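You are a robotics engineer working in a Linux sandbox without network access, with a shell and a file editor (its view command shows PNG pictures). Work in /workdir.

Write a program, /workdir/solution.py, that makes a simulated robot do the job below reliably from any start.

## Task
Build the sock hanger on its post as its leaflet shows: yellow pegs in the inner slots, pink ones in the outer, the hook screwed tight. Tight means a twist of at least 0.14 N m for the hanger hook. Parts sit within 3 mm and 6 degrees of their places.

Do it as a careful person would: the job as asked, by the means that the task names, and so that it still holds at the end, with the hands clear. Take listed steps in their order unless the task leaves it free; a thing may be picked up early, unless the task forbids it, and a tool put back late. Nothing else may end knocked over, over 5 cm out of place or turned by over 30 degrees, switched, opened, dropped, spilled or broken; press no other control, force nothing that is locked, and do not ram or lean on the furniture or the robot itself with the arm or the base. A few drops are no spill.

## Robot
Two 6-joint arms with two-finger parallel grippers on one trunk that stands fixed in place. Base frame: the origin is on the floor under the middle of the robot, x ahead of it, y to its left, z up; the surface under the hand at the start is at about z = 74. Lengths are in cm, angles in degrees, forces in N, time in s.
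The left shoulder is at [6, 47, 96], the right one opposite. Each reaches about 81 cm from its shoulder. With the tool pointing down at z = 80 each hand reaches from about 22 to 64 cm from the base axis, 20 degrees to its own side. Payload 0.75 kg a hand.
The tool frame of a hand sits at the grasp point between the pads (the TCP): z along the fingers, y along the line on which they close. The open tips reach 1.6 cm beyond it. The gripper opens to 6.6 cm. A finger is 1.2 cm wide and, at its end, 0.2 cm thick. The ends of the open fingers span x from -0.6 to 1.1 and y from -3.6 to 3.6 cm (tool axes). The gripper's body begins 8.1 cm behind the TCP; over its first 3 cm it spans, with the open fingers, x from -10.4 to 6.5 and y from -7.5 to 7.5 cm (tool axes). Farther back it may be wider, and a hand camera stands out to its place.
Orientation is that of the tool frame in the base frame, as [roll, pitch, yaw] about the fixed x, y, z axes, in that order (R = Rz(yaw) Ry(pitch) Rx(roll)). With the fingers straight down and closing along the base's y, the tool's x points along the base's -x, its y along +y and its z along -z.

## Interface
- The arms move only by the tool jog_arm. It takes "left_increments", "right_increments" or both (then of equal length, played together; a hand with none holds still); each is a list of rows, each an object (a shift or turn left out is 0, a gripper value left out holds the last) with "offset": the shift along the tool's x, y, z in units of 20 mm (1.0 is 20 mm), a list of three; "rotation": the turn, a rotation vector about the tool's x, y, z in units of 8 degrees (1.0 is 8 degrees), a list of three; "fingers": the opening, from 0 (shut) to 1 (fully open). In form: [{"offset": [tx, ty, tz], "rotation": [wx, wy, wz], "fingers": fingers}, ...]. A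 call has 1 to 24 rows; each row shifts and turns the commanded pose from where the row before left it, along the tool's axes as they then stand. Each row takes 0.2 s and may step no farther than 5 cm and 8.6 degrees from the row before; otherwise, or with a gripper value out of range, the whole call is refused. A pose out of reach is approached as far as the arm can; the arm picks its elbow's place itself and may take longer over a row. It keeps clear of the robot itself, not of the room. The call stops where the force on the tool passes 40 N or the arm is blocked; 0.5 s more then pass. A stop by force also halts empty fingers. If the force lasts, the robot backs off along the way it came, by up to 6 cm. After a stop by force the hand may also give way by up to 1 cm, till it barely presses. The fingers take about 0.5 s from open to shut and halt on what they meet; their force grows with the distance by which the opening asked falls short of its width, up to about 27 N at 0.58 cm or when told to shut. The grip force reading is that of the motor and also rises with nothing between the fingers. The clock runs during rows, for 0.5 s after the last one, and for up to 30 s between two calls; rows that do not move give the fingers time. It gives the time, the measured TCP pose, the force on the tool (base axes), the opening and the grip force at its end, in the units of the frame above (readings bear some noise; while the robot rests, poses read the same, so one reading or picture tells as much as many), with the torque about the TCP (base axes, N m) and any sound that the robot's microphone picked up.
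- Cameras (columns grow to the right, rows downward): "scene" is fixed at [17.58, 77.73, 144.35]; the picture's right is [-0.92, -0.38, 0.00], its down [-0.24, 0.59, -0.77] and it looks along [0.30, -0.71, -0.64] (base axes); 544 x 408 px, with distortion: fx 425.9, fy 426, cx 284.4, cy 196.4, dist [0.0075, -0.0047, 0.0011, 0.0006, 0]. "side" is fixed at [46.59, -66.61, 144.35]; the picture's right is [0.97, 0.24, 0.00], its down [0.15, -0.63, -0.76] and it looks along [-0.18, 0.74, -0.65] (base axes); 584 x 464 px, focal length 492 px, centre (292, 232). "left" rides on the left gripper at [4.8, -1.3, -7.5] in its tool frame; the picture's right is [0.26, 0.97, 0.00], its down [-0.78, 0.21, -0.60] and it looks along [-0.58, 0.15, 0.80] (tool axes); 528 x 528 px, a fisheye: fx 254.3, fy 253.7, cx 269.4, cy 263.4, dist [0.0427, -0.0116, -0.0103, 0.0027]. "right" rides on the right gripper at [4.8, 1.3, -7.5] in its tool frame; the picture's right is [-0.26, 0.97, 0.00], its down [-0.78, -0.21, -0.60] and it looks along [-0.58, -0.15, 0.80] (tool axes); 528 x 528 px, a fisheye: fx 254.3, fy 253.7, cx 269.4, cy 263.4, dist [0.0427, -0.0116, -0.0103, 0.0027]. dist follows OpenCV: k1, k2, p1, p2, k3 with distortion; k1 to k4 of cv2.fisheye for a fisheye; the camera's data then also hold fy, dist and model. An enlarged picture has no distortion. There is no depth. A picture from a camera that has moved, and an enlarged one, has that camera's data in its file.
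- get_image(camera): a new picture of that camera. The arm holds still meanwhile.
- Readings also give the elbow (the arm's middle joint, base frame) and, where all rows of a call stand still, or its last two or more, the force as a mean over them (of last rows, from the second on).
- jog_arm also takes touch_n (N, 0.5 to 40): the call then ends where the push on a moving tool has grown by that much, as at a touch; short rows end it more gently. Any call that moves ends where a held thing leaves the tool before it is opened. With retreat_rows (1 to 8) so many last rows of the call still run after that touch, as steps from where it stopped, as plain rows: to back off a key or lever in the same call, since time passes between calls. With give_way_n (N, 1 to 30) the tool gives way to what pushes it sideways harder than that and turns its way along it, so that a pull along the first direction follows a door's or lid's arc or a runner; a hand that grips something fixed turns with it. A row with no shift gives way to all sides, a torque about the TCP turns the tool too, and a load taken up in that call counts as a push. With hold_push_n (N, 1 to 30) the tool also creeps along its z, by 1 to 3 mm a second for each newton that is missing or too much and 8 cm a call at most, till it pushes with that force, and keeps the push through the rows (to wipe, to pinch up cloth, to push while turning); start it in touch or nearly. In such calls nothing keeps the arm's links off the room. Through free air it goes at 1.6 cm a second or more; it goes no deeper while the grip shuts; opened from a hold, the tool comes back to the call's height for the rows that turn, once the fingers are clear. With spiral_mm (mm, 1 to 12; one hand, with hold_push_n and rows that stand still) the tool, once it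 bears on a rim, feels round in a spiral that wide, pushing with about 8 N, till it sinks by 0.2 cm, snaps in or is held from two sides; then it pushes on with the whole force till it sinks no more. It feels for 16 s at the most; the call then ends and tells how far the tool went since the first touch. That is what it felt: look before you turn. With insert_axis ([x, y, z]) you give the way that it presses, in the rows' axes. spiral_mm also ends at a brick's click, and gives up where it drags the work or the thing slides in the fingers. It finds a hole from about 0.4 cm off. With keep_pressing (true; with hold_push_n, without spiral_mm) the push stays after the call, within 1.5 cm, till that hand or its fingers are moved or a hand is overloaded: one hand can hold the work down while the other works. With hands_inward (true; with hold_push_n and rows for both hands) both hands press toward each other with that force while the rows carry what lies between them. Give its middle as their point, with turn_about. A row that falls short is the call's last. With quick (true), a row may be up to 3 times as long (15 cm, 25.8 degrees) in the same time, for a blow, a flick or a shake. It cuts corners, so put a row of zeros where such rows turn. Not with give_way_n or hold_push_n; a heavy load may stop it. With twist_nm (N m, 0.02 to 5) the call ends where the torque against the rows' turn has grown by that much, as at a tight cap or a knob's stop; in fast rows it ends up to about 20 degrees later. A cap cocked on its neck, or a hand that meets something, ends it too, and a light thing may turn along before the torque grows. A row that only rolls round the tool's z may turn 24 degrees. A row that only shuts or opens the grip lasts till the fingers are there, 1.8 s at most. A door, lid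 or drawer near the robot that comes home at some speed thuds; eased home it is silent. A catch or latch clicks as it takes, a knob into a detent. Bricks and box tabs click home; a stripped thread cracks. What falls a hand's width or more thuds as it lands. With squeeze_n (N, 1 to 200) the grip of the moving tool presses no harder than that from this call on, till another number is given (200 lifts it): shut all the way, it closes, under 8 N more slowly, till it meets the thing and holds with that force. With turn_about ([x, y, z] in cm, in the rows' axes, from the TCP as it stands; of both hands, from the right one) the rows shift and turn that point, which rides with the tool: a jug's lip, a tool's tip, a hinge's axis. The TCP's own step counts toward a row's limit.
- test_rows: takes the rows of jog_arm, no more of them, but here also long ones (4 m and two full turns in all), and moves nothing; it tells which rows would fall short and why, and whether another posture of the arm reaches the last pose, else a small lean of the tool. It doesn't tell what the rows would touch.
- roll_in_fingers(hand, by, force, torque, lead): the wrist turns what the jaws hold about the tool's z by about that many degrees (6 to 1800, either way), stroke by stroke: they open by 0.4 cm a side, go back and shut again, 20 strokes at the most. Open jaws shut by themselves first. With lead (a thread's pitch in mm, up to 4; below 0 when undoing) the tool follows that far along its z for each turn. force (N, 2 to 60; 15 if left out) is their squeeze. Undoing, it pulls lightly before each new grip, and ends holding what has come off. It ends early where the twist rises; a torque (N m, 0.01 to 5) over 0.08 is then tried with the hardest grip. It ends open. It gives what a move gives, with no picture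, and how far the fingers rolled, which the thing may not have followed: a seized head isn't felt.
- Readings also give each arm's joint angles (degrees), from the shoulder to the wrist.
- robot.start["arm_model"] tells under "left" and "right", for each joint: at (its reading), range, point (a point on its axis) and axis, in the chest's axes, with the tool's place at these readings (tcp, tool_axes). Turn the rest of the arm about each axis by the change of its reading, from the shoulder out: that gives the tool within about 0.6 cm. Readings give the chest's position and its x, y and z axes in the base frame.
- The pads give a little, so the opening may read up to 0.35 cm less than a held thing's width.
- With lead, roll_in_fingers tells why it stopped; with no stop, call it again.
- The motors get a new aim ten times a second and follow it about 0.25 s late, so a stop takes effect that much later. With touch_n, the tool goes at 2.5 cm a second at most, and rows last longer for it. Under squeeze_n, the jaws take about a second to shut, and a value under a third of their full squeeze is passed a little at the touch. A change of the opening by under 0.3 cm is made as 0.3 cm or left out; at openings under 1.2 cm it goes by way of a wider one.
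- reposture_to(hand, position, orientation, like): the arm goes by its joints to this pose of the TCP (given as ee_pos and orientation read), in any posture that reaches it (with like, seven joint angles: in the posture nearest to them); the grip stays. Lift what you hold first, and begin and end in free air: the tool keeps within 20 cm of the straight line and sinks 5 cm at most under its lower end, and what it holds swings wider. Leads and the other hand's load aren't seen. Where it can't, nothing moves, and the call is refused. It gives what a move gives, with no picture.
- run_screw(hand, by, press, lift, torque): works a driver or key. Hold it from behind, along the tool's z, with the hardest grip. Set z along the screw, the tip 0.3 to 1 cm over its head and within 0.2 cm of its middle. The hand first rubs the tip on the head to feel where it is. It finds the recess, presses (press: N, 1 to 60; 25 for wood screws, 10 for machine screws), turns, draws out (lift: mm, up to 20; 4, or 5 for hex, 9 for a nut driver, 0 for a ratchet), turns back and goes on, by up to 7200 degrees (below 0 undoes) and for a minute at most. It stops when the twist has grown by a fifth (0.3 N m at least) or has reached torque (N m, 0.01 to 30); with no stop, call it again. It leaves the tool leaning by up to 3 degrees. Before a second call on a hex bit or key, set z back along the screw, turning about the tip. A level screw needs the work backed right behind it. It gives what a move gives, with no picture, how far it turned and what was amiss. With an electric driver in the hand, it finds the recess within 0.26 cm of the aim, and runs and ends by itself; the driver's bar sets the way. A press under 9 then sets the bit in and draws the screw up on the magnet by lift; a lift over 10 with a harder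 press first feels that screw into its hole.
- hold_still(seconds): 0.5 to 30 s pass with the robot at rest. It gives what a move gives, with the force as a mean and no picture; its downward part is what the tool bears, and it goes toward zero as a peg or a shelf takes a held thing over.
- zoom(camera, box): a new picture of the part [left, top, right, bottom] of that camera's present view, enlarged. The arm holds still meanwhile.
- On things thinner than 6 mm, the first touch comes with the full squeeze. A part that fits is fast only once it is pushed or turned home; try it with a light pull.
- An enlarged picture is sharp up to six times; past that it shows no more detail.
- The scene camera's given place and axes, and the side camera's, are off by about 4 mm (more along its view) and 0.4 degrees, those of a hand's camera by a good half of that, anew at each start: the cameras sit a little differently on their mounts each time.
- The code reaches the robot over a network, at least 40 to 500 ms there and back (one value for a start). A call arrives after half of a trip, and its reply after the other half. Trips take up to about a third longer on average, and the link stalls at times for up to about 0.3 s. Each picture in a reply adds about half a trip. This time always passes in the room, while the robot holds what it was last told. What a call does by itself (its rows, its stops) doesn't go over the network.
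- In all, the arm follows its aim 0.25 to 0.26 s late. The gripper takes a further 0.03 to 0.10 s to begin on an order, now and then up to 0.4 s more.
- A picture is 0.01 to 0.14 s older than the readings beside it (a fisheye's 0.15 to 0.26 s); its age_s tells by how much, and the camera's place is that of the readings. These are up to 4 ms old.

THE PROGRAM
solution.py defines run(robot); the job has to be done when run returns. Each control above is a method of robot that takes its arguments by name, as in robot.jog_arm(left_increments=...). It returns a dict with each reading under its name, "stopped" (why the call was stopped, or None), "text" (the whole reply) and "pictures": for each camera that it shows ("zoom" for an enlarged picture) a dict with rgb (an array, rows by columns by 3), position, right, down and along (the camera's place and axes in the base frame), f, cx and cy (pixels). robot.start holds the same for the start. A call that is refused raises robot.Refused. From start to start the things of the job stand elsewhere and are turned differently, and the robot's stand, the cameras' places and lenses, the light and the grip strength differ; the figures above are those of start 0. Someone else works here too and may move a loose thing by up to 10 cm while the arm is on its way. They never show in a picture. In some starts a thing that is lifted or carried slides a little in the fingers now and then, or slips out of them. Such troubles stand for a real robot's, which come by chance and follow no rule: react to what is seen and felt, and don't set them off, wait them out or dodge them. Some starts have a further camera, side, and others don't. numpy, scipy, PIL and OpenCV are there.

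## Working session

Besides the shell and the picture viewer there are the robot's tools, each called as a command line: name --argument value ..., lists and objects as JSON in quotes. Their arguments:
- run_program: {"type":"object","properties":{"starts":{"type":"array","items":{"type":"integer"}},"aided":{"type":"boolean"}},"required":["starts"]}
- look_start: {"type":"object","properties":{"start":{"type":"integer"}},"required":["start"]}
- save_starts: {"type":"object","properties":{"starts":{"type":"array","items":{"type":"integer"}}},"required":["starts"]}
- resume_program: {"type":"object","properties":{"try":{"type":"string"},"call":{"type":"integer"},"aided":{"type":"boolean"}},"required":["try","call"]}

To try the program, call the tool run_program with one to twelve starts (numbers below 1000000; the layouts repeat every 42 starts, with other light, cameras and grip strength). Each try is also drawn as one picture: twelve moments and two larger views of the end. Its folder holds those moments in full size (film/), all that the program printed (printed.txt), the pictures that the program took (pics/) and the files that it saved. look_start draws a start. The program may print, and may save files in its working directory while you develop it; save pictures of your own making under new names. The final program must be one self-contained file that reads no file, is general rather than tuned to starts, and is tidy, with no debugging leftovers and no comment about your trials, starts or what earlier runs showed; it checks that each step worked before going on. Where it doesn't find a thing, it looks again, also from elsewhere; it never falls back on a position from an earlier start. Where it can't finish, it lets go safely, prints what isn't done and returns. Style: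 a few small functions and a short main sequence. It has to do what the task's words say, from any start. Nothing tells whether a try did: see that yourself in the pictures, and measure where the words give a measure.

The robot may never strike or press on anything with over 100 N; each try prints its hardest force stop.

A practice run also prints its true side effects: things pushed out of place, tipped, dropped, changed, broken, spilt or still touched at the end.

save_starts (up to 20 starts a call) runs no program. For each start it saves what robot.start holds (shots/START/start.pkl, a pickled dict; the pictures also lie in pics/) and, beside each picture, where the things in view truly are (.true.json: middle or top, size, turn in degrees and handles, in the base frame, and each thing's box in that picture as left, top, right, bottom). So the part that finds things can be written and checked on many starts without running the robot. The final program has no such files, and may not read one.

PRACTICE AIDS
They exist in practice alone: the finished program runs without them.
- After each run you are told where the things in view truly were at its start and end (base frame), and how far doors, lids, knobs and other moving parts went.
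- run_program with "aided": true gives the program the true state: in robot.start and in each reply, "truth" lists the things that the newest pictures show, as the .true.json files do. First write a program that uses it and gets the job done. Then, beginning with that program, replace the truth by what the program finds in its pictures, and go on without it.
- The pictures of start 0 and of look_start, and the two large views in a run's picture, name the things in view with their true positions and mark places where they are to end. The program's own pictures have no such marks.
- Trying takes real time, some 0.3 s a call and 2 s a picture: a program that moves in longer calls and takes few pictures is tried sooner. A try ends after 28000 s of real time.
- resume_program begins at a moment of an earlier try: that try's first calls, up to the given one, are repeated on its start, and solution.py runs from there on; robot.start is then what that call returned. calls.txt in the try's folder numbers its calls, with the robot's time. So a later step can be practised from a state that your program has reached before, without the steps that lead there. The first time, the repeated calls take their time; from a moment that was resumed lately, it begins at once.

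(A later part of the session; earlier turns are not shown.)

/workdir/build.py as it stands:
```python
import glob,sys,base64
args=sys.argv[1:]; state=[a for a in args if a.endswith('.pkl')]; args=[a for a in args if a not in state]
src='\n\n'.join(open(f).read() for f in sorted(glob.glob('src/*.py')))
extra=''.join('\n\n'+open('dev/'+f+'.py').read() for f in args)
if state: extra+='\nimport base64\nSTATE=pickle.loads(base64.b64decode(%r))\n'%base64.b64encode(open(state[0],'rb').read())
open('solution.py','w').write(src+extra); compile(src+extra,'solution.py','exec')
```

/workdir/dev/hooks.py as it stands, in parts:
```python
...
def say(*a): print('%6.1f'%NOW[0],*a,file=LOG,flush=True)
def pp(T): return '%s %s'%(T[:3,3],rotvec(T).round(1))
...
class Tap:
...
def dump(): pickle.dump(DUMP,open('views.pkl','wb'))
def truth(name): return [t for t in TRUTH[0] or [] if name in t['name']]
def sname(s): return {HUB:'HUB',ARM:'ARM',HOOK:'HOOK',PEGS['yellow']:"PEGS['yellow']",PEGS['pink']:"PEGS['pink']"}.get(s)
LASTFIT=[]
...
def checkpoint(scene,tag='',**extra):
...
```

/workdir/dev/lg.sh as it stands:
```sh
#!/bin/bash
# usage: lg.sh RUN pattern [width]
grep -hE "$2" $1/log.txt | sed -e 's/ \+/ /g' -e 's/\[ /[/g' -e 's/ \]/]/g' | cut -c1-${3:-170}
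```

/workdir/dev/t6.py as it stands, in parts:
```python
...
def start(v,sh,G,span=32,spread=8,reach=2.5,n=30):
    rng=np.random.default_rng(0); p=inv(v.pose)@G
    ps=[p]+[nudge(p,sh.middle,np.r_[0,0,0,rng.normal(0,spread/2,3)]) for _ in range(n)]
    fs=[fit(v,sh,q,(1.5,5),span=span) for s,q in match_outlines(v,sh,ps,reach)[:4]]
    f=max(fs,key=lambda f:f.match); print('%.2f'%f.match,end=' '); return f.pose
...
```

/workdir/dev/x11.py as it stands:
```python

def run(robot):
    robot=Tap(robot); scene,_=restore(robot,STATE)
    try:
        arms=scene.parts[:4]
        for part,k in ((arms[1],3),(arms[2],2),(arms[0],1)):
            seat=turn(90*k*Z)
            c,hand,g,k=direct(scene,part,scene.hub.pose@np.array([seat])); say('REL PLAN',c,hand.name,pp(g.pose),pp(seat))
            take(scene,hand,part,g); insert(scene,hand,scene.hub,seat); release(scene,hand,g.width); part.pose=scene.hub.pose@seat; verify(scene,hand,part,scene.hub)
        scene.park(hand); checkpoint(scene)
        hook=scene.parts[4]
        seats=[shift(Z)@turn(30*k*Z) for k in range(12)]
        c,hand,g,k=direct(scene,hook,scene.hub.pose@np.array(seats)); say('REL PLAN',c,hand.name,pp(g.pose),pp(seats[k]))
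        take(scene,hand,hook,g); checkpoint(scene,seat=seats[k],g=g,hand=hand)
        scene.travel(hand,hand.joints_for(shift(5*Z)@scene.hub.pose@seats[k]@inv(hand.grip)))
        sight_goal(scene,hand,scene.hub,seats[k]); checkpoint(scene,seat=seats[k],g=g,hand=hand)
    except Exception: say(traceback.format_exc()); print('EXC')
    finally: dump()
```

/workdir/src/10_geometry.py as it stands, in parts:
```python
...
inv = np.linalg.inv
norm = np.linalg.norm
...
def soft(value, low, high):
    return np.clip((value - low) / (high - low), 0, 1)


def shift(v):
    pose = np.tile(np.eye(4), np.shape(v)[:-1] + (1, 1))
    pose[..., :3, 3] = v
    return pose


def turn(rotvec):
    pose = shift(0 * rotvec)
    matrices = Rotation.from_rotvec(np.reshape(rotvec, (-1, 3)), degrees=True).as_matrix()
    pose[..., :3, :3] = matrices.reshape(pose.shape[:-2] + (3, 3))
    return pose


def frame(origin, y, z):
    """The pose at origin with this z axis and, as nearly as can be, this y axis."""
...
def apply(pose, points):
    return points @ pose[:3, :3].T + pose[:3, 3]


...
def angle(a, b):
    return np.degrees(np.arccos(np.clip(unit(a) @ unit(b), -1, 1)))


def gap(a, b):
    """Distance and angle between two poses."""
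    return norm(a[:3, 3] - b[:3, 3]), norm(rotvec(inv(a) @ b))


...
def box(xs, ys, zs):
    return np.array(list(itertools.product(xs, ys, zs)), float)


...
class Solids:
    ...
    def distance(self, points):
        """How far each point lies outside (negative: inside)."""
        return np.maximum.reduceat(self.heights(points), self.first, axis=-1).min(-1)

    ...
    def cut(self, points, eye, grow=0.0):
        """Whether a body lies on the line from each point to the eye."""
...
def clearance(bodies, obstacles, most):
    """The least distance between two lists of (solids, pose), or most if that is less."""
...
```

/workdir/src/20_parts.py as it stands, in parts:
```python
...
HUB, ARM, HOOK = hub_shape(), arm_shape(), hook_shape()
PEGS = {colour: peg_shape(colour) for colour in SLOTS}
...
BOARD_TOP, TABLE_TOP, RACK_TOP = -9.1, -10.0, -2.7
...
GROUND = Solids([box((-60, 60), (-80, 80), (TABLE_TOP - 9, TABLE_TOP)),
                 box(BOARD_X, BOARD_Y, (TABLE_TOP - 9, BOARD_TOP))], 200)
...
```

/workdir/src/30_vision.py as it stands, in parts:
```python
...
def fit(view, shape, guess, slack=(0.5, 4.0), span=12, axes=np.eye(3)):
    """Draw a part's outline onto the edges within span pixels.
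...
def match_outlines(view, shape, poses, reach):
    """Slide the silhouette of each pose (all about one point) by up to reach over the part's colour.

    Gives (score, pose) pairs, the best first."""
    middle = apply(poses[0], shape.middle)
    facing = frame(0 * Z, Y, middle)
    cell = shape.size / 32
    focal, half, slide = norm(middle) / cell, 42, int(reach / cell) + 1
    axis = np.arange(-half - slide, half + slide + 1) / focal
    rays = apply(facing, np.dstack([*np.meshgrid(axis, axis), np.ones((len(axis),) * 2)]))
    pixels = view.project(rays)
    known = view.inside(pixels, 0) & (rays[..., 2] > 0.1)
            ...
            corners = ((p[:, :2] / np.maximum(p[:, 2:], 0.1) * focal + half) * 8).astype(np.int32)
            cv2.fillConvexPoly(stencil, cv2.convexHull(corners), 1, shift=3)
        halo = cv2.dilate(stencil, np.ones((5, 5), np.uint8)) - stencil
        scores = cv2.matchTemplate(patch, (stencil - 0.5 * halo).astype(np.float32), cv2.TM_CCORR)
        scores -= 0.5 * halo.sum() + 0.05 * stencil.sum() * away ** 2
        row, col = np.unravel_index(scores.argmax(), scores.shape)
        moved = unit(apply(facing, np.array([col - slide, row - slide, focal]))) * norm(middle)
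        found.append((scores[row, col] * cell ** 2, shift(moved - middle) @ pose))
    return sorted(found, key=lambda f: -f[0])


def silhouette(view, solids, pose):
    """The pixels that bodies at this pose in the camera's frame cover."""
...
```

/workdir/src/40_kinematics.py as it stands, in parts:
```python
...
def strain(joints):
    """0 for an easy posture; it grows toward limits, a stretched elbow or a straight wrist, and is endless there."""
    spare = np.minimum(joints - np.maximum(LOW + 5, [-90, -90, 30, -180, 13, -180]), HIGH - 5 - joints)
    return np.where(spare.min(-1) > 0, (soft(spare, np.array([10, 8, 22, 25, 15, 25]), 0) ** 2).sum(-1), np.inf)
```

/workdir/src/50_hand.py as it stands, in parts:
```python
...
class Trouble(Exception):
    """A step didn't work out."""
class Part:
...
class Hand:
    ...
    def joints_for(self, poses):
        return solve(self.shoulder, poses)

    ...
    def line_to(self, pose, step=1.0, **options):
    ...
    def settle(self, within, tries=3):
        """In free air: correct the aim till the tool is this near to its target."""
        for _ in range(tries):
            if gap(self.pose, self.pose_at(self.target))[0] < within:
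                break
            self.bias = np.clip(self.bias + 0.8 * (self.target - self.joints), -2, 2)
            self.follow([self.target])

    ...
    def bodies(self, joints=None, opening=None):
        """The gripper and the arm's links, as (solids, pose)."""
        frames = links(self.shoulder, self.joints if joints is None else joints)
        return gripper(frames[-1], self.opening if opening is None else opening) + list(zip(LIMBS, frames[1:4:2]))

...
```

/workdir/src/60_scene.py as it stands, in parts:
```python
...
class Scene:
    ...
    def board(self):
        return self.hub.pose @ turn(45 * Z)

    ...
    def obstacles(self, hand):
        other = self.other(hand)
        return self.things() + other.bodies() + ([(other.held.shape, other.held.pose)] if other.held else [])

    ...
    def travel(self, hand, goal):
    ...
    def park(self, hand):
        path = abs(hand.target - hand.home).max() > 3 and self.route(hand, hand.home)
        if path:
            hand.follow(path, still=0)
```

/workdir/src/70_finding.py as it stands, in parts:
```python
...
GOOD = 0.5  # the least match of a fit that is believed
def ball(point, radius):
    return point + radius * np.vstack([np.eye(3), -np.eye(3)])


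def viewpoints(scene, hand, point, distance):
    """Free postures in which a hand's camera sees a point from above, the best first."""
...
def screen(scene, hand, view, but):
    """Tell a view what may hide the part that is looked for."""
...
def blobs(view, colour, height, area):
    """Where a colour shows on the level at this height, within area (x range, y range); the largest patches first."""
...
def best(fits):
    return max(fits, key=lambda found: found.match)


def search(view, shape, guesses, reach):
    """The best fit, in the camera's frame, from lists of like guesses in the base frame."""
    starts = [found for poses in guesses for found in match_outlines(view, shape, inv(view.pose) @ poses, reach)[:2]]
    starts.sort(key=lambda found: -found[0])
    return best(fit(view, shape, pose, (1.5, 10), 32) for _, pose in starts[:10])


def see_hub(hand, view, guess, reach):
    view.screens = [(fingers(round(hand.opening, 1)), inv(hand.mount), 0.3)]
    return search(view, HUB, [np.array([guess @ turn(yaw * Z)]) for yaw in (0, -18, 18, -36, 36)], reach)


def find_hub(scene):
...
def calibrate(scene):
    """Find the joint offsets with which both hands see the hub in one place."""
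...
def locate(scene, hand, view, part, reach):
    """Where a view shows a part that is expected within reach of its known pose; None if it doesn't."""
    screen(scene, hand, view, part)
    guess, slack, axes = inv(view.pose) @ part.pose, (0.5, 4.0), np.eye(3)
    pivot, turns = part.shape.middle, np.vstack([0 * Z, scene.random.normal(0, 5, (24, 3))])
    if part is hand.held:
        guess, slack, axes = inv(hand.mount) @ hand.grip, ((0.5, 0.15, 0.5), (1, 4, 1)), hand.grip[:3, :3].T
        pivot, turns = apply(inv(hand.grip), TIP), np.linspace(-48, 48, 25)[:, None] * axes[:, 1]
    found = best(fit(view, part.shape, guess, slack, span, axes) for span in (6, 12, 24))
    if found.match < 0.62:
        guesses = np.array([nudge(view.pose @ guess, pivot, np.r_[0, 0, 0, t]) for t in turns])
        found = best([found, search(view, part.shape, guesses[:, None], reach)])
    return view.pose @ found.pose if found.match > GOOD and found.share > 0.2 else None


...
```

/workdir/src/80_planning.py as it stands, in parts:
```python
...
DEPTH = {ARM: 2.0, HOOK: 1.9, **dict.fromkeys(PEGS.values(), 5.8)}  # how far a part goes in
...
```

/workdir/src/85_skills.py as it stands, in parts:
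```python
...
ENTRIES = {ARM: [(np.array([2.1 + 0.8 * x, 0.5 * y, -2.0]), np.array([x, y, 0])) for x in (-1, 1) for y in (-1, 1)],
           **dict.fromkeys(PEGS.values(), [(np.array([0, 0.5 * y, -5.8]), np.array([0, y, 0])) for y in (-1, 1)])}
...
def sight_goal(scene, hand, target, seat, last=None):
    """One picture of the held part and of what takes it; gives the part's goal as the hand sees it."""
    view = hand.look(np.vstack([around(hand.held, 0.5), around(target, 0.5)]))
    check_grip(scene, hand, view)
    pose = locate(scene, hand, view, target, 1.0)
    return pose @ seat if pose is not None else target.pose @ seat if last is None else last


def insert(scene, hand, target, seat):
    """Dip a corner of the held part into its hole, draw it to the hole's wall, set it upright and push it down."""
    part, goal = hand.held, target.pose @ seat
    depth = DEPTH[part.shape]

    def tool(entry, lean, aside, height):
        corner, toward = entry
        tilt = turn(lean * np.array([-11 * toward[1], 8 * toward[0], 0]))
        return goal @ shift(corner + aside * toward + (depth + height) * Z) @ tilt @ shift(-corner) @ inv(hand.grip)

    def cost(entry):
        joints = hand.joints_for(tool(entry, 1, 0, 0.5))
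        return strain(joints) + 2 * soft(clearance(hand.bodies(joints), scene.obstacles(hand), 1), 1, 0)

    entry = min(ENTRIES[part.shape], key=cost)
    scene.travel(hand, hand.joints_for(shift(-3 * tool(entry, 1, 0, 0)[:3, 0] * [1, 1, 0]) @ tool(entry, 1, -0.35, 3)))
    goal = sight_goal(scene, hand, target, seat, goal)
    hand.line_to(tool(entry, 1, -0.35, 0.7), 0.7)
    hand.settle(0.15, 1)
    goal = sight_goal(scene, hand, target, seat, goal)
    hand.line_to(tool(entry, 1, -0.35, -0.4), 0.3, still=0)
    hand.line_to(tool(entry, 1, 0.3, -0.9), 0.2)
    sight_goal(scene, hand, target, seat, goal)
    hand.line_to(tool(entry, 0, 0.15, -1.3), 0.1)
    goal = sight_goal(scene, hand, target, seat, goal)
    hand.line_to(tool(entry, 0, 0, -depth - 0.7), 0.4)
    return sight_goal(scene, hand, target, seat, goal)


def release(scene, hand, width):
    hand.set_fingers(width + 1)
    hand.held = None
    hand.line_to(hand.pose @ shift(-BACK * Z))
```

View /workdir/a.png

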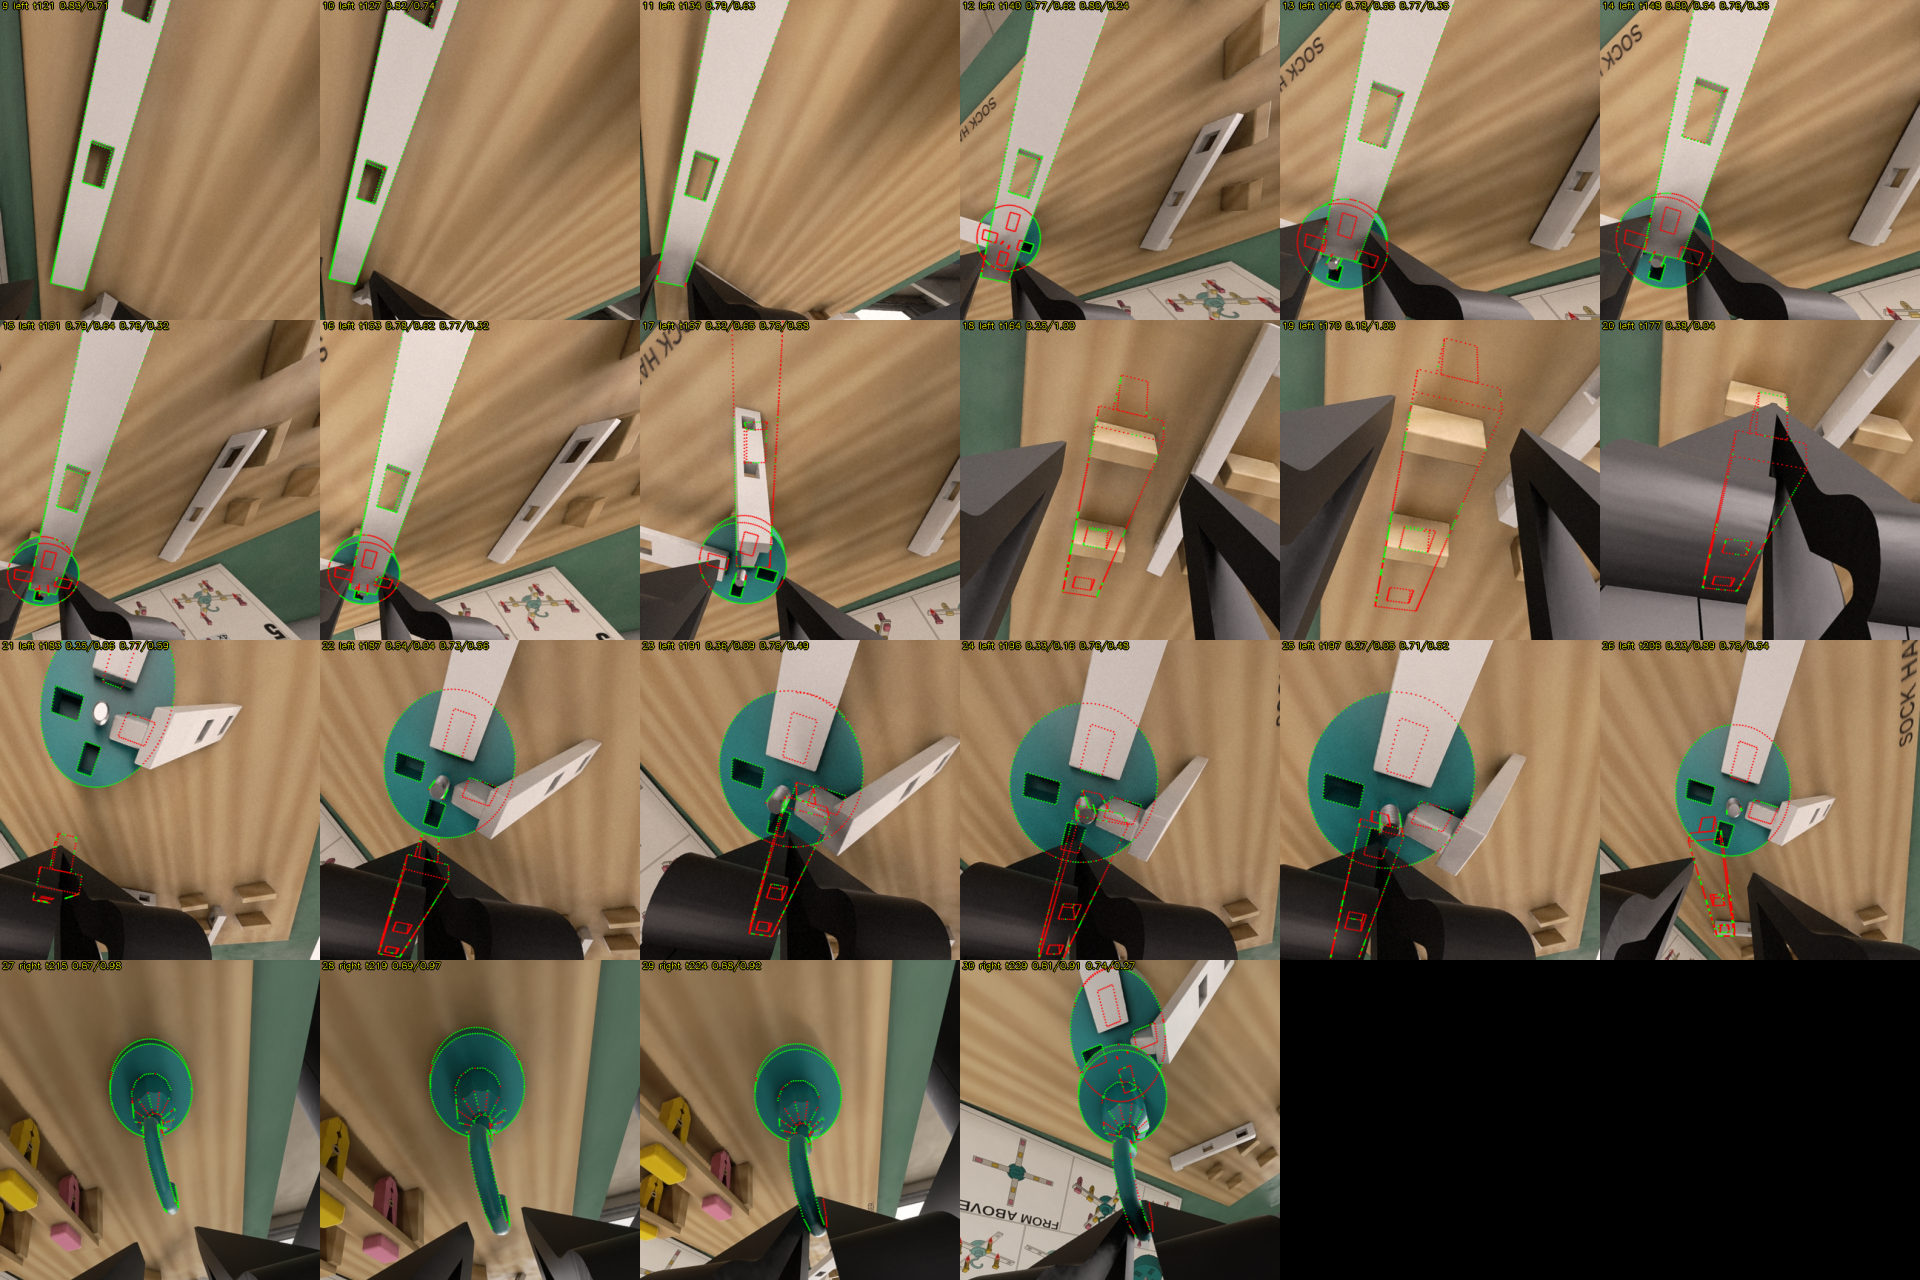

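```bash
cd /workdir && dev/lg.sh runs/017_start0 "^ *(7[89]|8[0-9]|9[0-3]|14[0-9]|15[0-3])\.[0-9] (l |REL)" 200 | sed 's/grip.*goal/goal/'
```

```text
 80.6 l 19 q [-48. 30. 79. -26. 61. 97.] p [35.64 2.87 91.55] err [0.01 0.11 -0.11] lag [0.02 0.47 -0.21 0.22 0.14 -0.28] F [0.4, 0.0, 1.3] [0.08, 0.07, -0.07] w 2.09 
 80.6 REL [3.04 0.15 5.07] [11. -7.9 0.6] goal [39.6 6.06 84.47] [-0. 0.2 -0.1]
 83.0 l 8 q [-45. 31. 80. -27. 60. 102.] p [37.81 4.63 89.53] err [0.14 -0.06 0.16] lag [0.31 0.19 0.88 -0.09 -0.66 0.49] F [0.7, 0.0, 1.3] [0.08, 0.05, -0.07] w 2.09 
 84.2 l 3 q [-45. 31. 81. -27. 60. 103.] p [37.62 4.77 89.11] err [-0.04 0.09 -0.26] lag [0.23 0.1 0.39 0.19 -0.34 -0.04] F [-0.1, -0.8, 1.4] [0.12, 0.05, -0.03] w 2.09 
 84.2 REL [0.28 0.18 2.66] [10.9 -8.1 -0.1] goal [39.64 6.04 84.49] [0. 0.1 -0.1]
 85.8 l 4 q [-45. 32. 81. -28. 58. 104.] p [37.72 4.61 88.49] err [0.05 -0.02 0.24] lag [0.18 0.6 0.4 0.46 -0.2 -0.17] F [0.1, 0.4, 5.1] [0.11, 0.08, -0.08] w 2.09 
 88.0 l 8 q [-44. 31. 84. -29. 57. 106.] p [37.55 5.33 87.96] err [-0.12 -0.21 0.21] lag [0.48 -0.94 0.42 0.5 -0.04 -0.35] F [3.9, -5.2, 1.5] [0.1, 0.11, -0.06] w 2.09 
 88.0 REL [-0.09 -0.01 1.49] [8.1 -7.4 -0.1] goal [39.55 6.27 84.54] [-3.2 -2. -0.2]
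 92.2 l 17 q [-48. 40. 67. -16. 73. 91.] p [37.79 4.33 87.] err [0.03 0.04 -0.12] lag [0.1 0.26 -0.33 0.15 0.3 -0.14] F [-3.6, 4.4, -0.2] [-0.07, -0.08, 0.04] w 2.09 
 92.2 REL [-0.09 -0.09 0.58] [-0.1 0.3 0.4] goal [39.63 6.11 84.47] [-0.2 -0.1 -0.5]
 140.3 l 27 q [-46. 49. 42. -12. 97. -1.] p [40.49 5.44 91.57] err [0.06 -0.18 0.32] lag [-0. -0.01 0.63 0.35 -0.32 0.07] F [-2.2, 2.8, 0.0] [-0.01, 0.04, -0.02] w 2.09 
 140.3 REL [-2.72 0.34 5.55] [11.7 -8. -0.2] goal [39.57 5.88 84.44] [0.4 -0.1 -0.3]
 142.7 l 8 q [-46. 41. 61. -11. 86. 1.] p [38.34 7.72 88.78] err [0.05 0.13 -0.17] lag [-0.17 -1.53 0.45 0.57 -0.56 -0.28] F [5.5, -4.7, -1.2] [0.07, 0.1, 0.0] w 2.09 
 143.9 l 3 q [-46. 41. 62. -11. 85. 1.] p [38.38 7.64 88.81] err [0.09 0.05 -0.14] lag [-0.11 -1.58 0.39 0.21 -0.33 -0.5] F [4.7, -4.5, -1.0] [0.0, 0.06, -0.03] w 2.09 
 143.9 REL [0.35 0.19 2.69] [13.3 -6.8 -1.] goal [39.6 5.85 84.5] [3. -1.4 -0.2]
 145.5 l 4 q [-47. 42. 60. -9. 86. -1.] p [38.38 7.42 88.14] err [0.11 0. 0.21] lag [-0.22 0.18 -0.22 0.53 -0.07 -0.39] F [-4.5, 4.2, -0.6] [-0.1, -0.08, -0.01] w 2.09 
 147.6 l 8 q [-47. 43. 58. -9. 88. -1.] p [38.64 7.26 88.19] err [-0.55 -0.19 0.73] lag [0.68 0.73 -0.28 0.6 -1.03 0.33] F [-7.5, 8.1, 11.0] [0.19, 0.32, 0.01] w 2.09 
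 147.6 REL [0.01 0.2 2.14] [10.6 -8.5 -0.2] goal [39.65 5.85 84.43] [2.6 -1.3 -0.2]
 151.4 l 15 q [-52. 36. 70. 3. 74. -8.] p [38.24 6.96 88.14] err [0.12 -0.38 1.24] lag [0.11 -0.45 1.09 0.32 -0.85 -0.17] F [1.2, -2.3, 7.6] [0.16, 0.13, 0.0] w 2.09 
 151.4 REL [-0.61 0.13 2.12] [-2.3 0.3 -0.6] goal [39.7 6.03 84.4] [0.5 -0.7 0.5]
 153.4 l 6 q [-51. 34. 74. 1. 68. -7.] p [38.27 7.09 88.11] err [0.23 -0.5 2.78] lag [0.29 1.66 0.4 0.05 -0.4 -0.05] F [-1.2, 0.9, 17.1] [0.28, 0.25, -0.03] w 2.09 
 153.4 REL [-0.7 0.11 2.11] [0.6 2.4 -0.3] goal [39.67 5.98 84.4] [0.2 -1.3 0.7]
```

```bash
cd /workdir && python - <<'E'
p='/workdir/src/85_skills.py'; s=open(p).read()
old=s[s.index("def insert("):s.index("def release(")]
new='''class Fitting:
    """A held part on its way into a hole. Its lowest corner leads; toward points to the walls that it is drawn to."""

    def __init__(self, scene, hand, target, seat):
        self.scene, self.hand, self.target, self.seat = scene, hand, target, seat
        self.part, self.goal, self.depth = hand.held, target.pose @ seat, DEPTH[hand.held.shape]
        self.corner, self.toward = min(ENTRIES[self.part.shape], key=self.cost)

    def cost(self, entry):
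        self.corner, self.toward = entry
        joints = self.hand.joints_for(self.tool(1, 0, 0.5))
        return strain(joints) + 2 * soft(clearance(self.hand.bodies(joints), self.scene.obstacles(self.hand), 1), 1, 0)

    def tool(self, lean, aside, height):
        """The tool's pose with the corner so far past its walls and so high over the rim."""
        tilt = turn(lean * np.array([-13 * self.toward[1], 9 * self.toward[0], 0]))
        return (self.goal @ shift(self.corner + aside * self.toward + (self.depth + height) * Z) @ tilt
                @ shift(-self.corner) @ inv(self.hand.grip))

    def look(self):
        """Gives how far the corner is past its walls, and its height over the rim."""
        self.goal = sight_goal(self.scene, self.hand, self.target, self.seat, self.goal)
        off = apply(inv(self.goal) @ self.part.pose, self.corner) - self.corner
        return off * self.toward, off[2] - self.depth

    def enter(self):
        """Dip the corner into the hole, draw it to the walls and set the part upright. Gives whether it is in."""
        self.hand.line_to(self.tool(1, -0.25, 0.6), 0.7)
        self.hand.settle(0.15, 1)
        self.look()
        dip, aside = self.tool(1, -0.25, -0.4), np.full(3, 0.4)
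        self.hand.line_to(dip, 0.3, still=0)
        for _ in range(3):
            self.hand.line_to(self.tool(1, aside, -0.45), 0.2)
            past, height = self.look()
            if past.max() > 0.2 and height > -0.15:
                return False
            if past.min() > -0.1:
                break
            aside = np.where(past < -0.1, aside + 0.25, 0.25)
        self.hand.line_to(self.tool(0, 0.2, -1.3), 0.12)
        return self.look()[1] < -0.5

    def push(self):
        for beyond in (0.6, 1.2, 1.8):
            self.hand.line_to(self.tool(0, 0, -self.depth - beyond), 0.4)
            if self.look()[1] < 0.2 - self.depth:
                return True


def insert(scene, hand, target, seat):
    fitting = Fitting(scene, hand, target, seat)
    above = fitting.tool(1, 0, 3)
    scene.travel(hand, hand.joints_for(shift(-3 * above[:3, 0] * [1, 1, 0]) @ above))
    fitting.look()
    if not (any(fitting.enter() for _ in range(4)) and fitting.push()):
        raise Trouble("a part doesn't go in")


'''
s=s.replace(old,new); open(p,'w').write(s)
s=open('/workdir/dev/x11.py').read().replace(",(arms[0],1))",")"); open('/workdir/dev/x11.py','w').write(s)
E
cat >> dev/hooks.py <<'E'
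_flook=Fitting.look
def flook(self):
    r=_flook(self); say('FIT past',r[0][:2],'h %.2f'%r[1],'F',self.hand.reply[self.hand.name+'_ft_force']); return r
Fitting.look=flook
E
python build.py hooks common x11 runs/015_start0/state_31.pkl
```

```text
(no output)
```

resume_program --try "runs/015_start0" --call 31 --aided true

```text
start 0: the program ran to its end; ended at 196 s after 75 calls; force stops 0; side effects: none; picture: runs/018_start0/film.png
truly, at the start (base frame, cm): hanger arm middle [53.8, 14.0, 75.5], turned -101.0 degrees; hanger arm middle [42.1, 14.5, 75.5], turned 168.0 degrees; hanger arm middle [47.4, 27.7, 75.8], turned 146.0 degrees; hanger arm middle [29.2, 35.4, 76.8], turned -90.0 degrees; yellow peg middle [47.7, -15.0, 79.0], turned -90.0 degrees; yellow peg middle [47.7, -25.0, 79.0], turned -90.0 degrees; yellow peg middle [39.7, -30.0, 79.0], turned -90.0 degrees; yellow peg middle [39.7, -20.0, 79.0], turned -90.0 degrees; pink peg middle [47.7, -20.0, 79.0], turned -90.0 degrees; pink peg middle [47.7, -30.0, 79.0], turned -90.0 degrees; pink peg middle [39.7, -15.0, 79.0], turned -90.0 degrees; pink peg middle [39.7, -25.0, 79.0], turned -90.0 degrees; hanger hook middle [30.7, -19.0, 80.0], turned -90.0 degrees; hanger hub middle [40.2, 6.0, 83.4], turned -45.0 degrees; sock hanger board middle [40.7, 6.0, 77.8], turned -90.0 degrees
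truly, at the end (base frame, cm): hanger arm middle [34.3, 11.9, 83.4], turned 135.0 degrees; hanger arm middle [34.2, 0.3, 83.7], turned -135.0 degrees; hanger arm middle [47.4, 27.7, 75.8], turned 146.0 degrees; hanger arm middle [29.2, 35.4, 76.8], turned -90.0 degrees; yellow peg middle [47.7, -15.0, 79.0], turned -90.0 degrees; yellow peg middle [47.7, -25.0, 79.0], turned -90.0 degrees; yellow peg middle [39.7, -30.0, 79.0], turned -90.0 degrees; yellow peg middle [39.7, -20.0, 79.0], turned -90.0 degrees; pink peg middle [47.7, -20.0, 79.0], turned -90.0 degrees; pink peg middle [47.7, -30.0, 79.0], turned -90.0 degrees; pink peg middle [39.7, -15.0, 79.0], turned -90.0 degrees; pink peg middle [39.7, -25.0, 79.0], turned -90.0 degrees; hanger hook middle [28.1, -26.9, 80.0], turned -95.0 degrees; hanger hub middle [40.1, 6.1, 83.5], turned -45.0 degrees; sock hanger board middle [40.7, 6.0, 77.8], turned -90.0 degrees; sock hanger leaflet middle [69.0, 11.8, 87.3], turned -93.0 degrees
```

```bash
cd /workdir && dev/lg.sh runs/018_start0 "FIT|PLAN|seated|Error|Trouble|CHECK|REJ|stop"; dev/lg.sh runs/018_start0 "REL" | tail -1
```

```text
 0.0 REL PLAN 0.5441263632989767 left [2.55 0. 1.96] [0. 165. 0.] [0. 0. 0.] [-0. -0. -90.]
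 80.7 FIT past [-2.71 0.39] h 2.65 F [-1.6, 1.6, -0.5]
 83.1 FIT past [-0.24 -0.2] h 0.50 F [-1.7, 1.1, 0.7]
 86.7 FIT past [0.02 0.01] h -0.55 F [6.4, -7.1, -1.5]
 90.4 FIT past [0.09 0.05] h -1.15 F [-3.5, 2.5, 0.5]
 92.4 FIT past [0.07 -0.04] h -1.91 F [-6.5, 6.6, 6.8]
 95.8 locate ARM n 13 m 0.48 s 0.83 mid [33.81 0.1 83.83] moved [-0.12 -0.11 -0.14] [-2.4 -2.9 -0.7] REJECTED
 95.8 REL PLAN 1.284993098283279 left [2.27 0. 1.8] [180. 0. 0.] [0. 0. 0.] [0. 0. 180.]
 137.8 FIT past [-2.76 0.3] h 3.10 F [-2.4, 3.1, 0.3]
 141.3 FIT past [-0.18 -0.19] h 0.94 F [0.8, -0.6, -1.1]
 144.9 FIT past [0.02 -0.] h -0.37 F [4.6, -5.4, -1.9]
 148.3 FIT past [0.05 0.09] h -1.27 F [-2.2, 2.1, 1.0]
 150.3 FIT past [-0.02 -0.] h -2.01 F [-6.5, 9.2, 11.5]
 153.5 REL seated [-0.07 0.02 0.14] [-4.3 -0. 179.6]
 157.0 CHECKPOINT 90 
 157.0 REL PLAN 0.25371459429030524 right [-0.08 0. 10.5] [0. 150. 0.] [0. 0. 1.] [0. 0. 90.]
 163.1 locate HOOK n 13 m 0.16 s 0.99 mid [28.8 -19.33 78.4] moved [-1.33 -0.36 -2.03] [1.4 -0.6 -5.6] REJECTED
 173.3 locate HOOK n 13 m 0.13 s 0.95 mid [30.16 -19.37 80.45] moved [0.03 -0.4 0.01] [3.4 -5.1 -9.9] REJECTED
 185.0 locate HOOK n 13 m 0.21 s 0.48 mid [29.36 -22.77 83.8] moved [-0.56 -3.72 0.06] [-36.8 0.7 -4.7] REJECTED
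 185.0 CHECKPOINT 104 
 195.6 locate HOOK n 13 m 0.35 s 0.99 mid [38.2 5.42 93.68] moved [-1.2 -0.73 -1.85] [-2.9 2.9 6.6] REJECTED
 195.6 CHECKPOINT 106 
 195.6 REL [0.14 -0.3 4.99] [2.1 1.9 -0.8] grip [5.18 0. 9.13] [-0. -150. -0.] goal [39.32 6.21 85.47] [-0.4 -2.8 0.8]
```

```bash
cd /workdir
python - <<'E'
p='/workdir/src/70_finding.py'; s=open(p).read()
old=s[s.index("def search("):s.index("def see_hub(")]
new='''def search(view, shape, groups, reach, count=10):
    """Fits, in the camera's frame, from the likeliest of each group of guesses in the base frame."""
    starts = sorted((match_outlines(view, shape, inv(view.pose) @ poses, reach) for poses in groups), key=lambda s: -s[0])
    return [fit(view, shape, pose, (1.5, 10), 32) for _, pose in starts[:count]]


'''
s=s.replace(old,new)
s=s.replace("return search(view, HUB, [np.array([guess @ turn(yaw * Z)]) for yaw in (0, -18, 18, -36, 36)], reach)","return best(search(view, HUB, [[guess @ turn(yaw * Z)] for yaw in (0, -18, 18, -36, 36)], reach))")
s=s.replace("found = best([found, search(view, part.shape, guesses[:, None], reach)])","found = best([found, *search(view, part.shape, guesses[:, None], reach, 6)])")
open(p,'w').write(s)
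p='/workdir/src/30_vision.py'; s=open(p).read()
s=s.replace("Gives (score, pose) pairs, the best first.","Gives the best score and its pose.").replace("    return sorted(found, key=lambda f: -f[0])\n\n\ndef silh","    return max(found, key=lambda f: f[0])\n\n\ndef silh")
open(p,'w').write(s)
E
cat > src/75_survey.py <<'E'
# ---------------------------------------------------------------- looking for loose parts

NEEDED = {ARM: 4, HOOK: 1, **dict.fromkeys(PEGS.values(), 4)}
SPOTS = box((-8, 8), (-42, -27, -10, 10, 27, 42), [BOARD_TOP])  # where to look, in the board's frame


def swept(yaws, tilt, roll):
    return turn(np.array(yaws)[:, None] * Z) @ turn(tilt * Y) @ turn(roll)


def resting_poses(shape):
    """The ways a part may rest: the height of its middle over the board, and a group of turns."""
    if shape is ARM:
        return [(1.2, swept(np.arange(first, first + 180, 7.5), tilt, roll * X))
                for first in (0, 180) for tilt in (-8, 8) for roll in range(0, 360, 90)]
    if shape is HOOK:
        return [(5.1, swept(range(0, 360, 30), 0, 0 * Z))] + [
            (1.8, swept(range(0, 360, 12), 98, roll * Z)) for roll in range(0, 360, 30)]
    return ([(4.1, swept([yaw], 0, 0 * Z)) for yaw in (0, 45, 90, 135)] + [(3.5, swept(range(0, 180, 30), 180, 0 * Z))]
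            + [(0.7, swept(range(0, 360, 12), 93, roll * Z)) for roll in (0, 90)])


def identify(scene, hand, shape, spot):
    """Look closely at a patch of a part's colour; gives the part's pose if it is one."""
    eye, ground = (hand.pose @ hand.mount)[:3, 3], scene.board[2, 3] + BOARD_TOP
    view = hand.look(ball(spot, shape.size + 3.5))
    screen(scene, hand, view, None)
    groups = [shift(eye + (spot - eye) * (ground + height - eye[2]) / (spot[2] - eye[2])) @ turns @ shift(-shape.middle)
              for height, turns in resting_poses(shape)]
    fits = search(view, shape, groups, 4, 16)
    fits += [fit(view, shape, found.pose, (1.5, 10), 16) for found in sorted(fits, key=lambda f: -f.match)[:4]]
    fits = [found for found in fits if found.match > GOOD and found.share > 0.4
            and -0.9 < GROUND.distance(apply(inv(scene.board) @ view.pose @ found.pose, shape.extent)).min() < 3.5]
    return view.pose @ best(fits).pose if fits else None


def missing(scene):
    return [shape for shape, count in NEEDED.items() if sum(part.shape is shape for part in scene.parts) < count]


def look_around(scene, hand):
    """Note the missing parts that a hand's camera shows from where it is."""
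    view, (x, y, z) = hand.look(), scene.board[:3, 3]
    eye = view.pose[:3, 3]
    screen(scene, hand, view, None)
    for shape in missing(scene):
        patches = blobs(view, shape.colour, z + BOARD_TOP + 1.2, ((x - 21, x + 17.5), (y - 55, y + 55)))
        for size, spot in patches[:8]:
            known = any(part.shape.cut(apply(inv(part.pose), np.array([eye + 1.1 * (spot - eye)])),
                                       apply(inv(part.pose), eye), 0.4) for part in scene.parts if part.shape is shape)
            if size > 0.4 * shape.size and norm((spot - eye)[:2]) < 27 and not known and shape in missing(scene):
                pose = identify(scene, hand, shape, spot)
                if pose is not None and all(norm(apply(pose, shape.middle) - apply(part.pose, shape.middle)) > 0.9
                                            for part in scene.parts if part.shape is shape):
                    scene.parts.append(Part(shape, pose))


def survey(scene, near):
    """Look over the board, first near these points, till no part is missing."""
    spots = apply(scene.board, SPOTS)
    for spot in [*near, *spots[np.argsort(norm(spots - near[0], axis=1))]]:
        if not missing(scene):
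            break
        hand = min(scene.hands, key=lambda hand: norm(hand.shoulder - spot))
        joints = next(viewpoints(scene, hand, spot, 30), None)
        if joints is not None:
            scene.travel(hand, joints)
            look_around(scene, hand)
E
cat >> dev/hooks.py <<'E'
_identify=identify
def identify(scene,hand,shape,spot):
    LASTFIT.clear(); t0=time.process_time(); r=_identify(scene,hand,shape,spot); d=DUMP[-1]; fs=sorted(LASTFIT,key=lambda f:-f.match)
    f=fs[0] if r is None else min(fs,key=lambda f:sum(gap(d['pose']@f.pose,r)))
    d['fits'].append((sname(shape),f.pose,f.match,f.share,None)); d['spot']=spot; d['board']=scene.board; d['known']=[(sname(p.shape),p.pose) for p in scene.parts]; d['ok']=r is not None
    T=d['pose']@f.pose; c=apply(T,shape.middle); ts=truth({ARM:'hanger arm',HOOK:'hook'}.get(shape,shape.colour+' peg')); t=min(ts,key=lambda t:norm(c-t['centre']),default=None)
    say('IDENT',len(DUMP)-1,sname(shape),'m %.2f s %.2f'%(f.match,f.share),c,'tilt %.0f'%angle(T[:3,2],Z),'OK' if r is not None else 'NONE','true',t and (c-t['centre'],t['tilt']),'cpu %.1f'%(time.process_time()-t0)); return r
def true_all():
    return {t['name']+str(t['centre']):t for d in DUMP for t in d['truth'] or []}
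E
cat > dev/x12.py <<'E'
def run(robot):
    robot=Tap(robot); scene=Scene(robot)
    try:
        for hand in scene.hands[::-1]: scene.park(hand)
        find_hub(scene); calibrate(scene); say('hub',pp(scene.hub.pose))
        survey(scene,apply(scene.board,np.array([[0,25,BOARD_TOP],[-2,-27,BOARD_TOP]])))
        for hand in scene.hands[::-1]: scene.park(hand)
        say('SURVEY missing',[sname(s) for s in missing(scene)],'cpu',time.process_time()); checkpoint(scene)
        pickle.dump(robot.start['truth'],open('truth.pkl','wb'))
    except Exception: say(traceback.format_exc()); print('EXC')
    finally: dump()
E
python build.py hooks x12
```

```text
(no output)
```

run_program --starts '[0,1,2,4]' --aided true

```text
start 0: the program ran to its end; ended at 108 s after 71 calls; force stops 0; side effects: none; picture: runs/019_start0/film.png
truly, at the start (base frame, cm): hanger arm middle [53.8, 14.0, 75.5], turned -101.0 degrees; hanger arm middle [42.1, 14.5, 75.5], turned 168.0 degrees; hanger arm middle [47.4, 27.7, 75.8], turned 146.0 degrees; hanger arm middle [29.2, 35.4, 76.8], turned -90.0 degrees; yellow peg middle [47.7, -15.0, 79.0], turned -90.0 degrees; yellow peg middle [47.7, -25.0, 79.0], turned -90.0 degrees; yellow peg middle [39.7, -30.0, 79.0], turned -90.0 degrees; yellow peg middle [39.7, -20.0, 79.0], turned -90.0 degrees; pink peg middle [47.7, -20.0, 79.0], turned -90.0 degrees; pink peg middle [47.7, -30.0, 79.0], turned -90.0 degrees; pink peg middle [39.7, -15.0, 79.0], turned -90.0 degrees; pink peg middle [39.7, -25.0, 79.0], turned -90.0 degrees; hanger hook middle [30.7, -19.0, 80.0], turned -90.0 degrees; hanger hub middle [40.2, 6.0, 83.4], turned -45.0 degrees; sock hanger board middle [40.7, 6.0, 77.8], turned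 -90.0 degrees
truly, at the end (base frame, cm): hanger arm middle [53.8, 14.0, 75.5], turned -101.0 degrees; hanger arm middle [42.1, 14.5, 75.5], turned 168.0 degrees; hanger arm middle [47.4, 27.7, 75.8], turned 146.0 degrees; hanger arm middle [29.2, 35.4, 76.8], turned -90.0 degrees; yellow peg middle [47.7, -15.0, 79.0], turned -90.0 degrees; yellow peg middle [47.7, -25.0, 79.0], turned -90.0 degrees; yellow peg middle [39.7, -30.0, 79.0], turned -90.0 degrees; yellow peg middle [39.7, -20.0, 79.0], turned -90.0 degrees; pink peg middle [47.7, -20.0, 79.0], turned -90.0 degrees; pink peg middle [47.7, -30.0, 79.0], turned -90.0 degrees; pink peg middle [39.7, -15.0, 79.0], turned -90.0 degrees; pink peg middle [39.7, -25.0, 79.0], turned -90.0 degrees; hanger hook middle [30.7, -19.0, 80.0], turned -90.0 degrees; hanger hub middle [40.2, 6.0, 83.4], turned -45.0 degrees

start 1: the program ran to its end; ended at 28 s after 17 calls; force stops 0; side effects: none; picture: runs/019_start1/film.png
truly, at the start (base frame, cm): hanger arm middle [56.5, 20.1, 75.5], turned -54.0 degrees; hanger arm middle [60.1, 42.0, 75.5], turned -94.0 degrees; hanger arm middle [39.9, 50.0, 76.4], turned -106.0 degrees; hanger arm middle [34.3, 18.3, 75.5], turned -128.0 degrees; yellow peg middle [52.7, -10.0, 79.0], turned -90.0 degrees; yellow peg middle [52.7, -20.0, 79.0], turned -90.0 degrees; yellow peg middle [44.7, -25.0, 79.0], turned -90.0 degrees; yellow peg middle [44.7, -15.0, 79.0], turned -90.0 degrees; pink peg middle [52.7, -15.0, 79.0], turned -90.0 degrees; pink peg middle [52.7, -25.0, 79.0], turned -90.0 degrees; pink peg middle [44.7, -10.0, 79.0], turned -90.0 degrees; pink peg middle [44.7, -20.0, 79.0], turned -90.0 degrees; hanger hook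 middle [30.3, -12.9, 77.5], turned 114.0 degrees; hanger hub middle [45.2, 11.0, 83.4], turned -45.0 degrees; sock hanger board middle [45.7, 11.0, 77.8], turned -90.0 degrees
truly, at the end (base frame, cm): hanger arm middle [56.5, 20.1, 75.5], turned -54.0 degrees; hanger arm middle [60.1, 42.0, 75.5], turned -94.0 degrees; hanger arm middle [39.9, 50.0, 76.4], turned -106.0 degrees; hanger arm middle [34.3, 18.3, 75.5], turned -128.0 degrees; yellow peg middle [52.7, -10.0, 79.0], turned -90.0 degrees; yellow peg middle [52.7, -20.0, 79.0], turned -90.0 degrees; yellow peg middle [44.7, -25.0, 79.0], turned -90.0 degrees; yellow peg middle [44.7, -15.0, 79.0], turned -90.0 degrees; pink peg middle [52.7, -15.0, 79.0], turned -90.0 degrees; pink peg middle [52.7, -25.0, 79.0], turned -90.0 degrees; pink peg middle [44.7, -10.0, 79.0], turned -90.0 degrees; pink peg middle [44.7, -20.0, 79.0], turned -90.0 degrees; hanger hook middle [30.3, -12.9, 77.5], turned 114.0 degrees; hanger hub middle [45.2, 11.0, 83.4], turned -45.0 degrees; sock hanger board middle [45.7, 11.0, 77.8], turned -90.0 degrees; sock hanger leaflet middle [75.0, 10.6, 87.3], turned -96.0 degrees
EXC

start 2: the program ran to its end; ended at 134 s after 78 calls; force stops 0; side effects: none; picture: runs/019_start2/film.png
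truly, at the start (base frame, cm): hanger arm middle [70.6, 27.5, 75.5], turned 82.0 degrees; hanger arm middle [63.1, -0.3, 75.5], turned -94.0 degrees; hanger arm middle [46.2, 25.3, 76.8], turned -90.0 degrees; hanger arm middle [33.6, 30.4, 75.1], turned -112.0 degrees; yellow peg middle [57.7, -25.0, 79.0], turned -90.0 degrees; yellow peg middle [57.7, -35.0, 79.0], turned -90.0 degrees; yellow peg middle [49.7, -40.0, 79.0], turned -90.0 degrees; yellow peg middle [49.7, -30.0, 79.0], turned -90.0 degrees; pink peg middle [57.7, -30.0, 79.0], turned -90.0 degrees; pink peg middle [57.7, -40.0, 79.0], turned -90.0 degrees; pink peg middle [49.7, -25.0, 79.0], turned -90.0 degrees; pink peg middle [49.7, -35.0, 79.0], turned -90.0 degrees; hanger hook middle [36.6, -30.0, 77.2], turned 157.0 degrees; hanger hub middle [50.2, -4.0, 83.4], turned -45.0 degrees; sock hanger board middle [50.7, -4.0, 77.8], turned -90.0 degrees
truly, at the end (base frame, cm): hanger arm middle [70.6, 27.5, 75.5], turned 82.0 degrees; hanger arm middle [63.1, -0.3, 75.5], turned -94.0 degrees; hanger arm middle [46.2, 25.3, 76.8], turned -90.0 degrees; hanger arm middle [33.6, 30.4, 75.1], turned -112.0 degrees; yellow peg middle [57.7, -25.0, 79.0], turned -90.0 degrees; yellow peg middle [57.7, -35.0, 79.0], turned -90.0 degrees; yellow peg middle [49.7, -40.0, 79.0], turned -90.0 degrees; yellow peg middle [49.7, -30.0, 79.0], turned -90.0 degrees; pink peg middle [57.7, -30.0, 79.0], turned -90.0 degrees; pink peg middle [57.7, -40.0, 79.0], turned -90.0 degrees; pink peg middle [49.7, -25.0, 79.0], turned -90.0 degrees; pink peg middle [49.7, -35.0, 79.0], turned -90.0 degrees; hanger hook middle [36.6, -30.0, 77.2], turned 157.0 degrees

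start 4: the program ran to its end; ended at 108 s after 70 calls; force stops 0; side effects: none; picture: runs/019_start4/film.png
truly, at the start (base frame, cm): hanger arm middle [35.1, 31.4, 76.0], turned 113.0 degrees; hanger arm middle [52.7, 32.2, 75.8], turned 121.0 degrees; hanger arm middle [52.6, 13.8, 75.5], turned -179.0 degrees; hanger arm middle [41.8, 19.3, 76.1], turned -90.0 degrees; yellow peg middle [52.7, -25.0, 79.0], turned -90.0 degrees; yellow peg middle [52.7, -35.0, 79.0], turned -90.0 degrees; yellow peg middle [44.7, -40.0, 79.0], turned -90.0 degrees; yellow peg middle [44.7, -30.0, 79.0], turned -90.0 degrees; pink peg middle [52.7, -30.0, 79.0], turned -90.0 degrees; pink peg middle [52.7, -40.0, 79.0], turned -90.0 degrees; pink peg middle [44.7, -25.0, 79.0], turned -90.0 degrees; pink peg middle [44.7, -35.0, 79.0], turned -90.0 degrees; hanger hook middle [37.4, -30.7, 77.5], turned 46.0 degrees; hanger hub middle [45.2, -4.0, 83.4], turned -45.0 degrees; sock hanger board middle [45.7, -4.0, 77.8], turned -90.0 degrees
truly, at the end (base frame, cm): hanger arm middle [35.1, 31.4, 76.0], turned 113.0 degrees; hanger arm middle [52.7, 32.2, 75.8], turned 121.0 degrees; hanger arm middle [52.6, 13.8, 75.5], turned -179.0 degrees; hanger arm middle [41.8, 19.3, 76.1], turned -90.0 degrees; yellow peg middle [52.7, -25.0, 79.0], turned -90.0 degrees; yellow peg middle [52.7, -35.0, 79.0], turned -90.0 degrees; yellow peg middle [44.7, -40.0, 79.0], turned -90.0 degrees; yellow peg middle [44.7, -30.0, 79.0], turned -90.0 degrees; pink peg middle [52.7, -30.0, 79.0], turned -90.0 degrees; pink peg middle [52.7, -40.0, 79.0], turned -90.0 degrees; pink peg middle [44.7, -25.0, 79.0], turned -90.0 degrees; pink peg middle [44.7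, -35.0, 79.0], turned -90.0 degrees; hanger hook middle [37.4, -30.7, 77.5], turned 46.0 degrees
```

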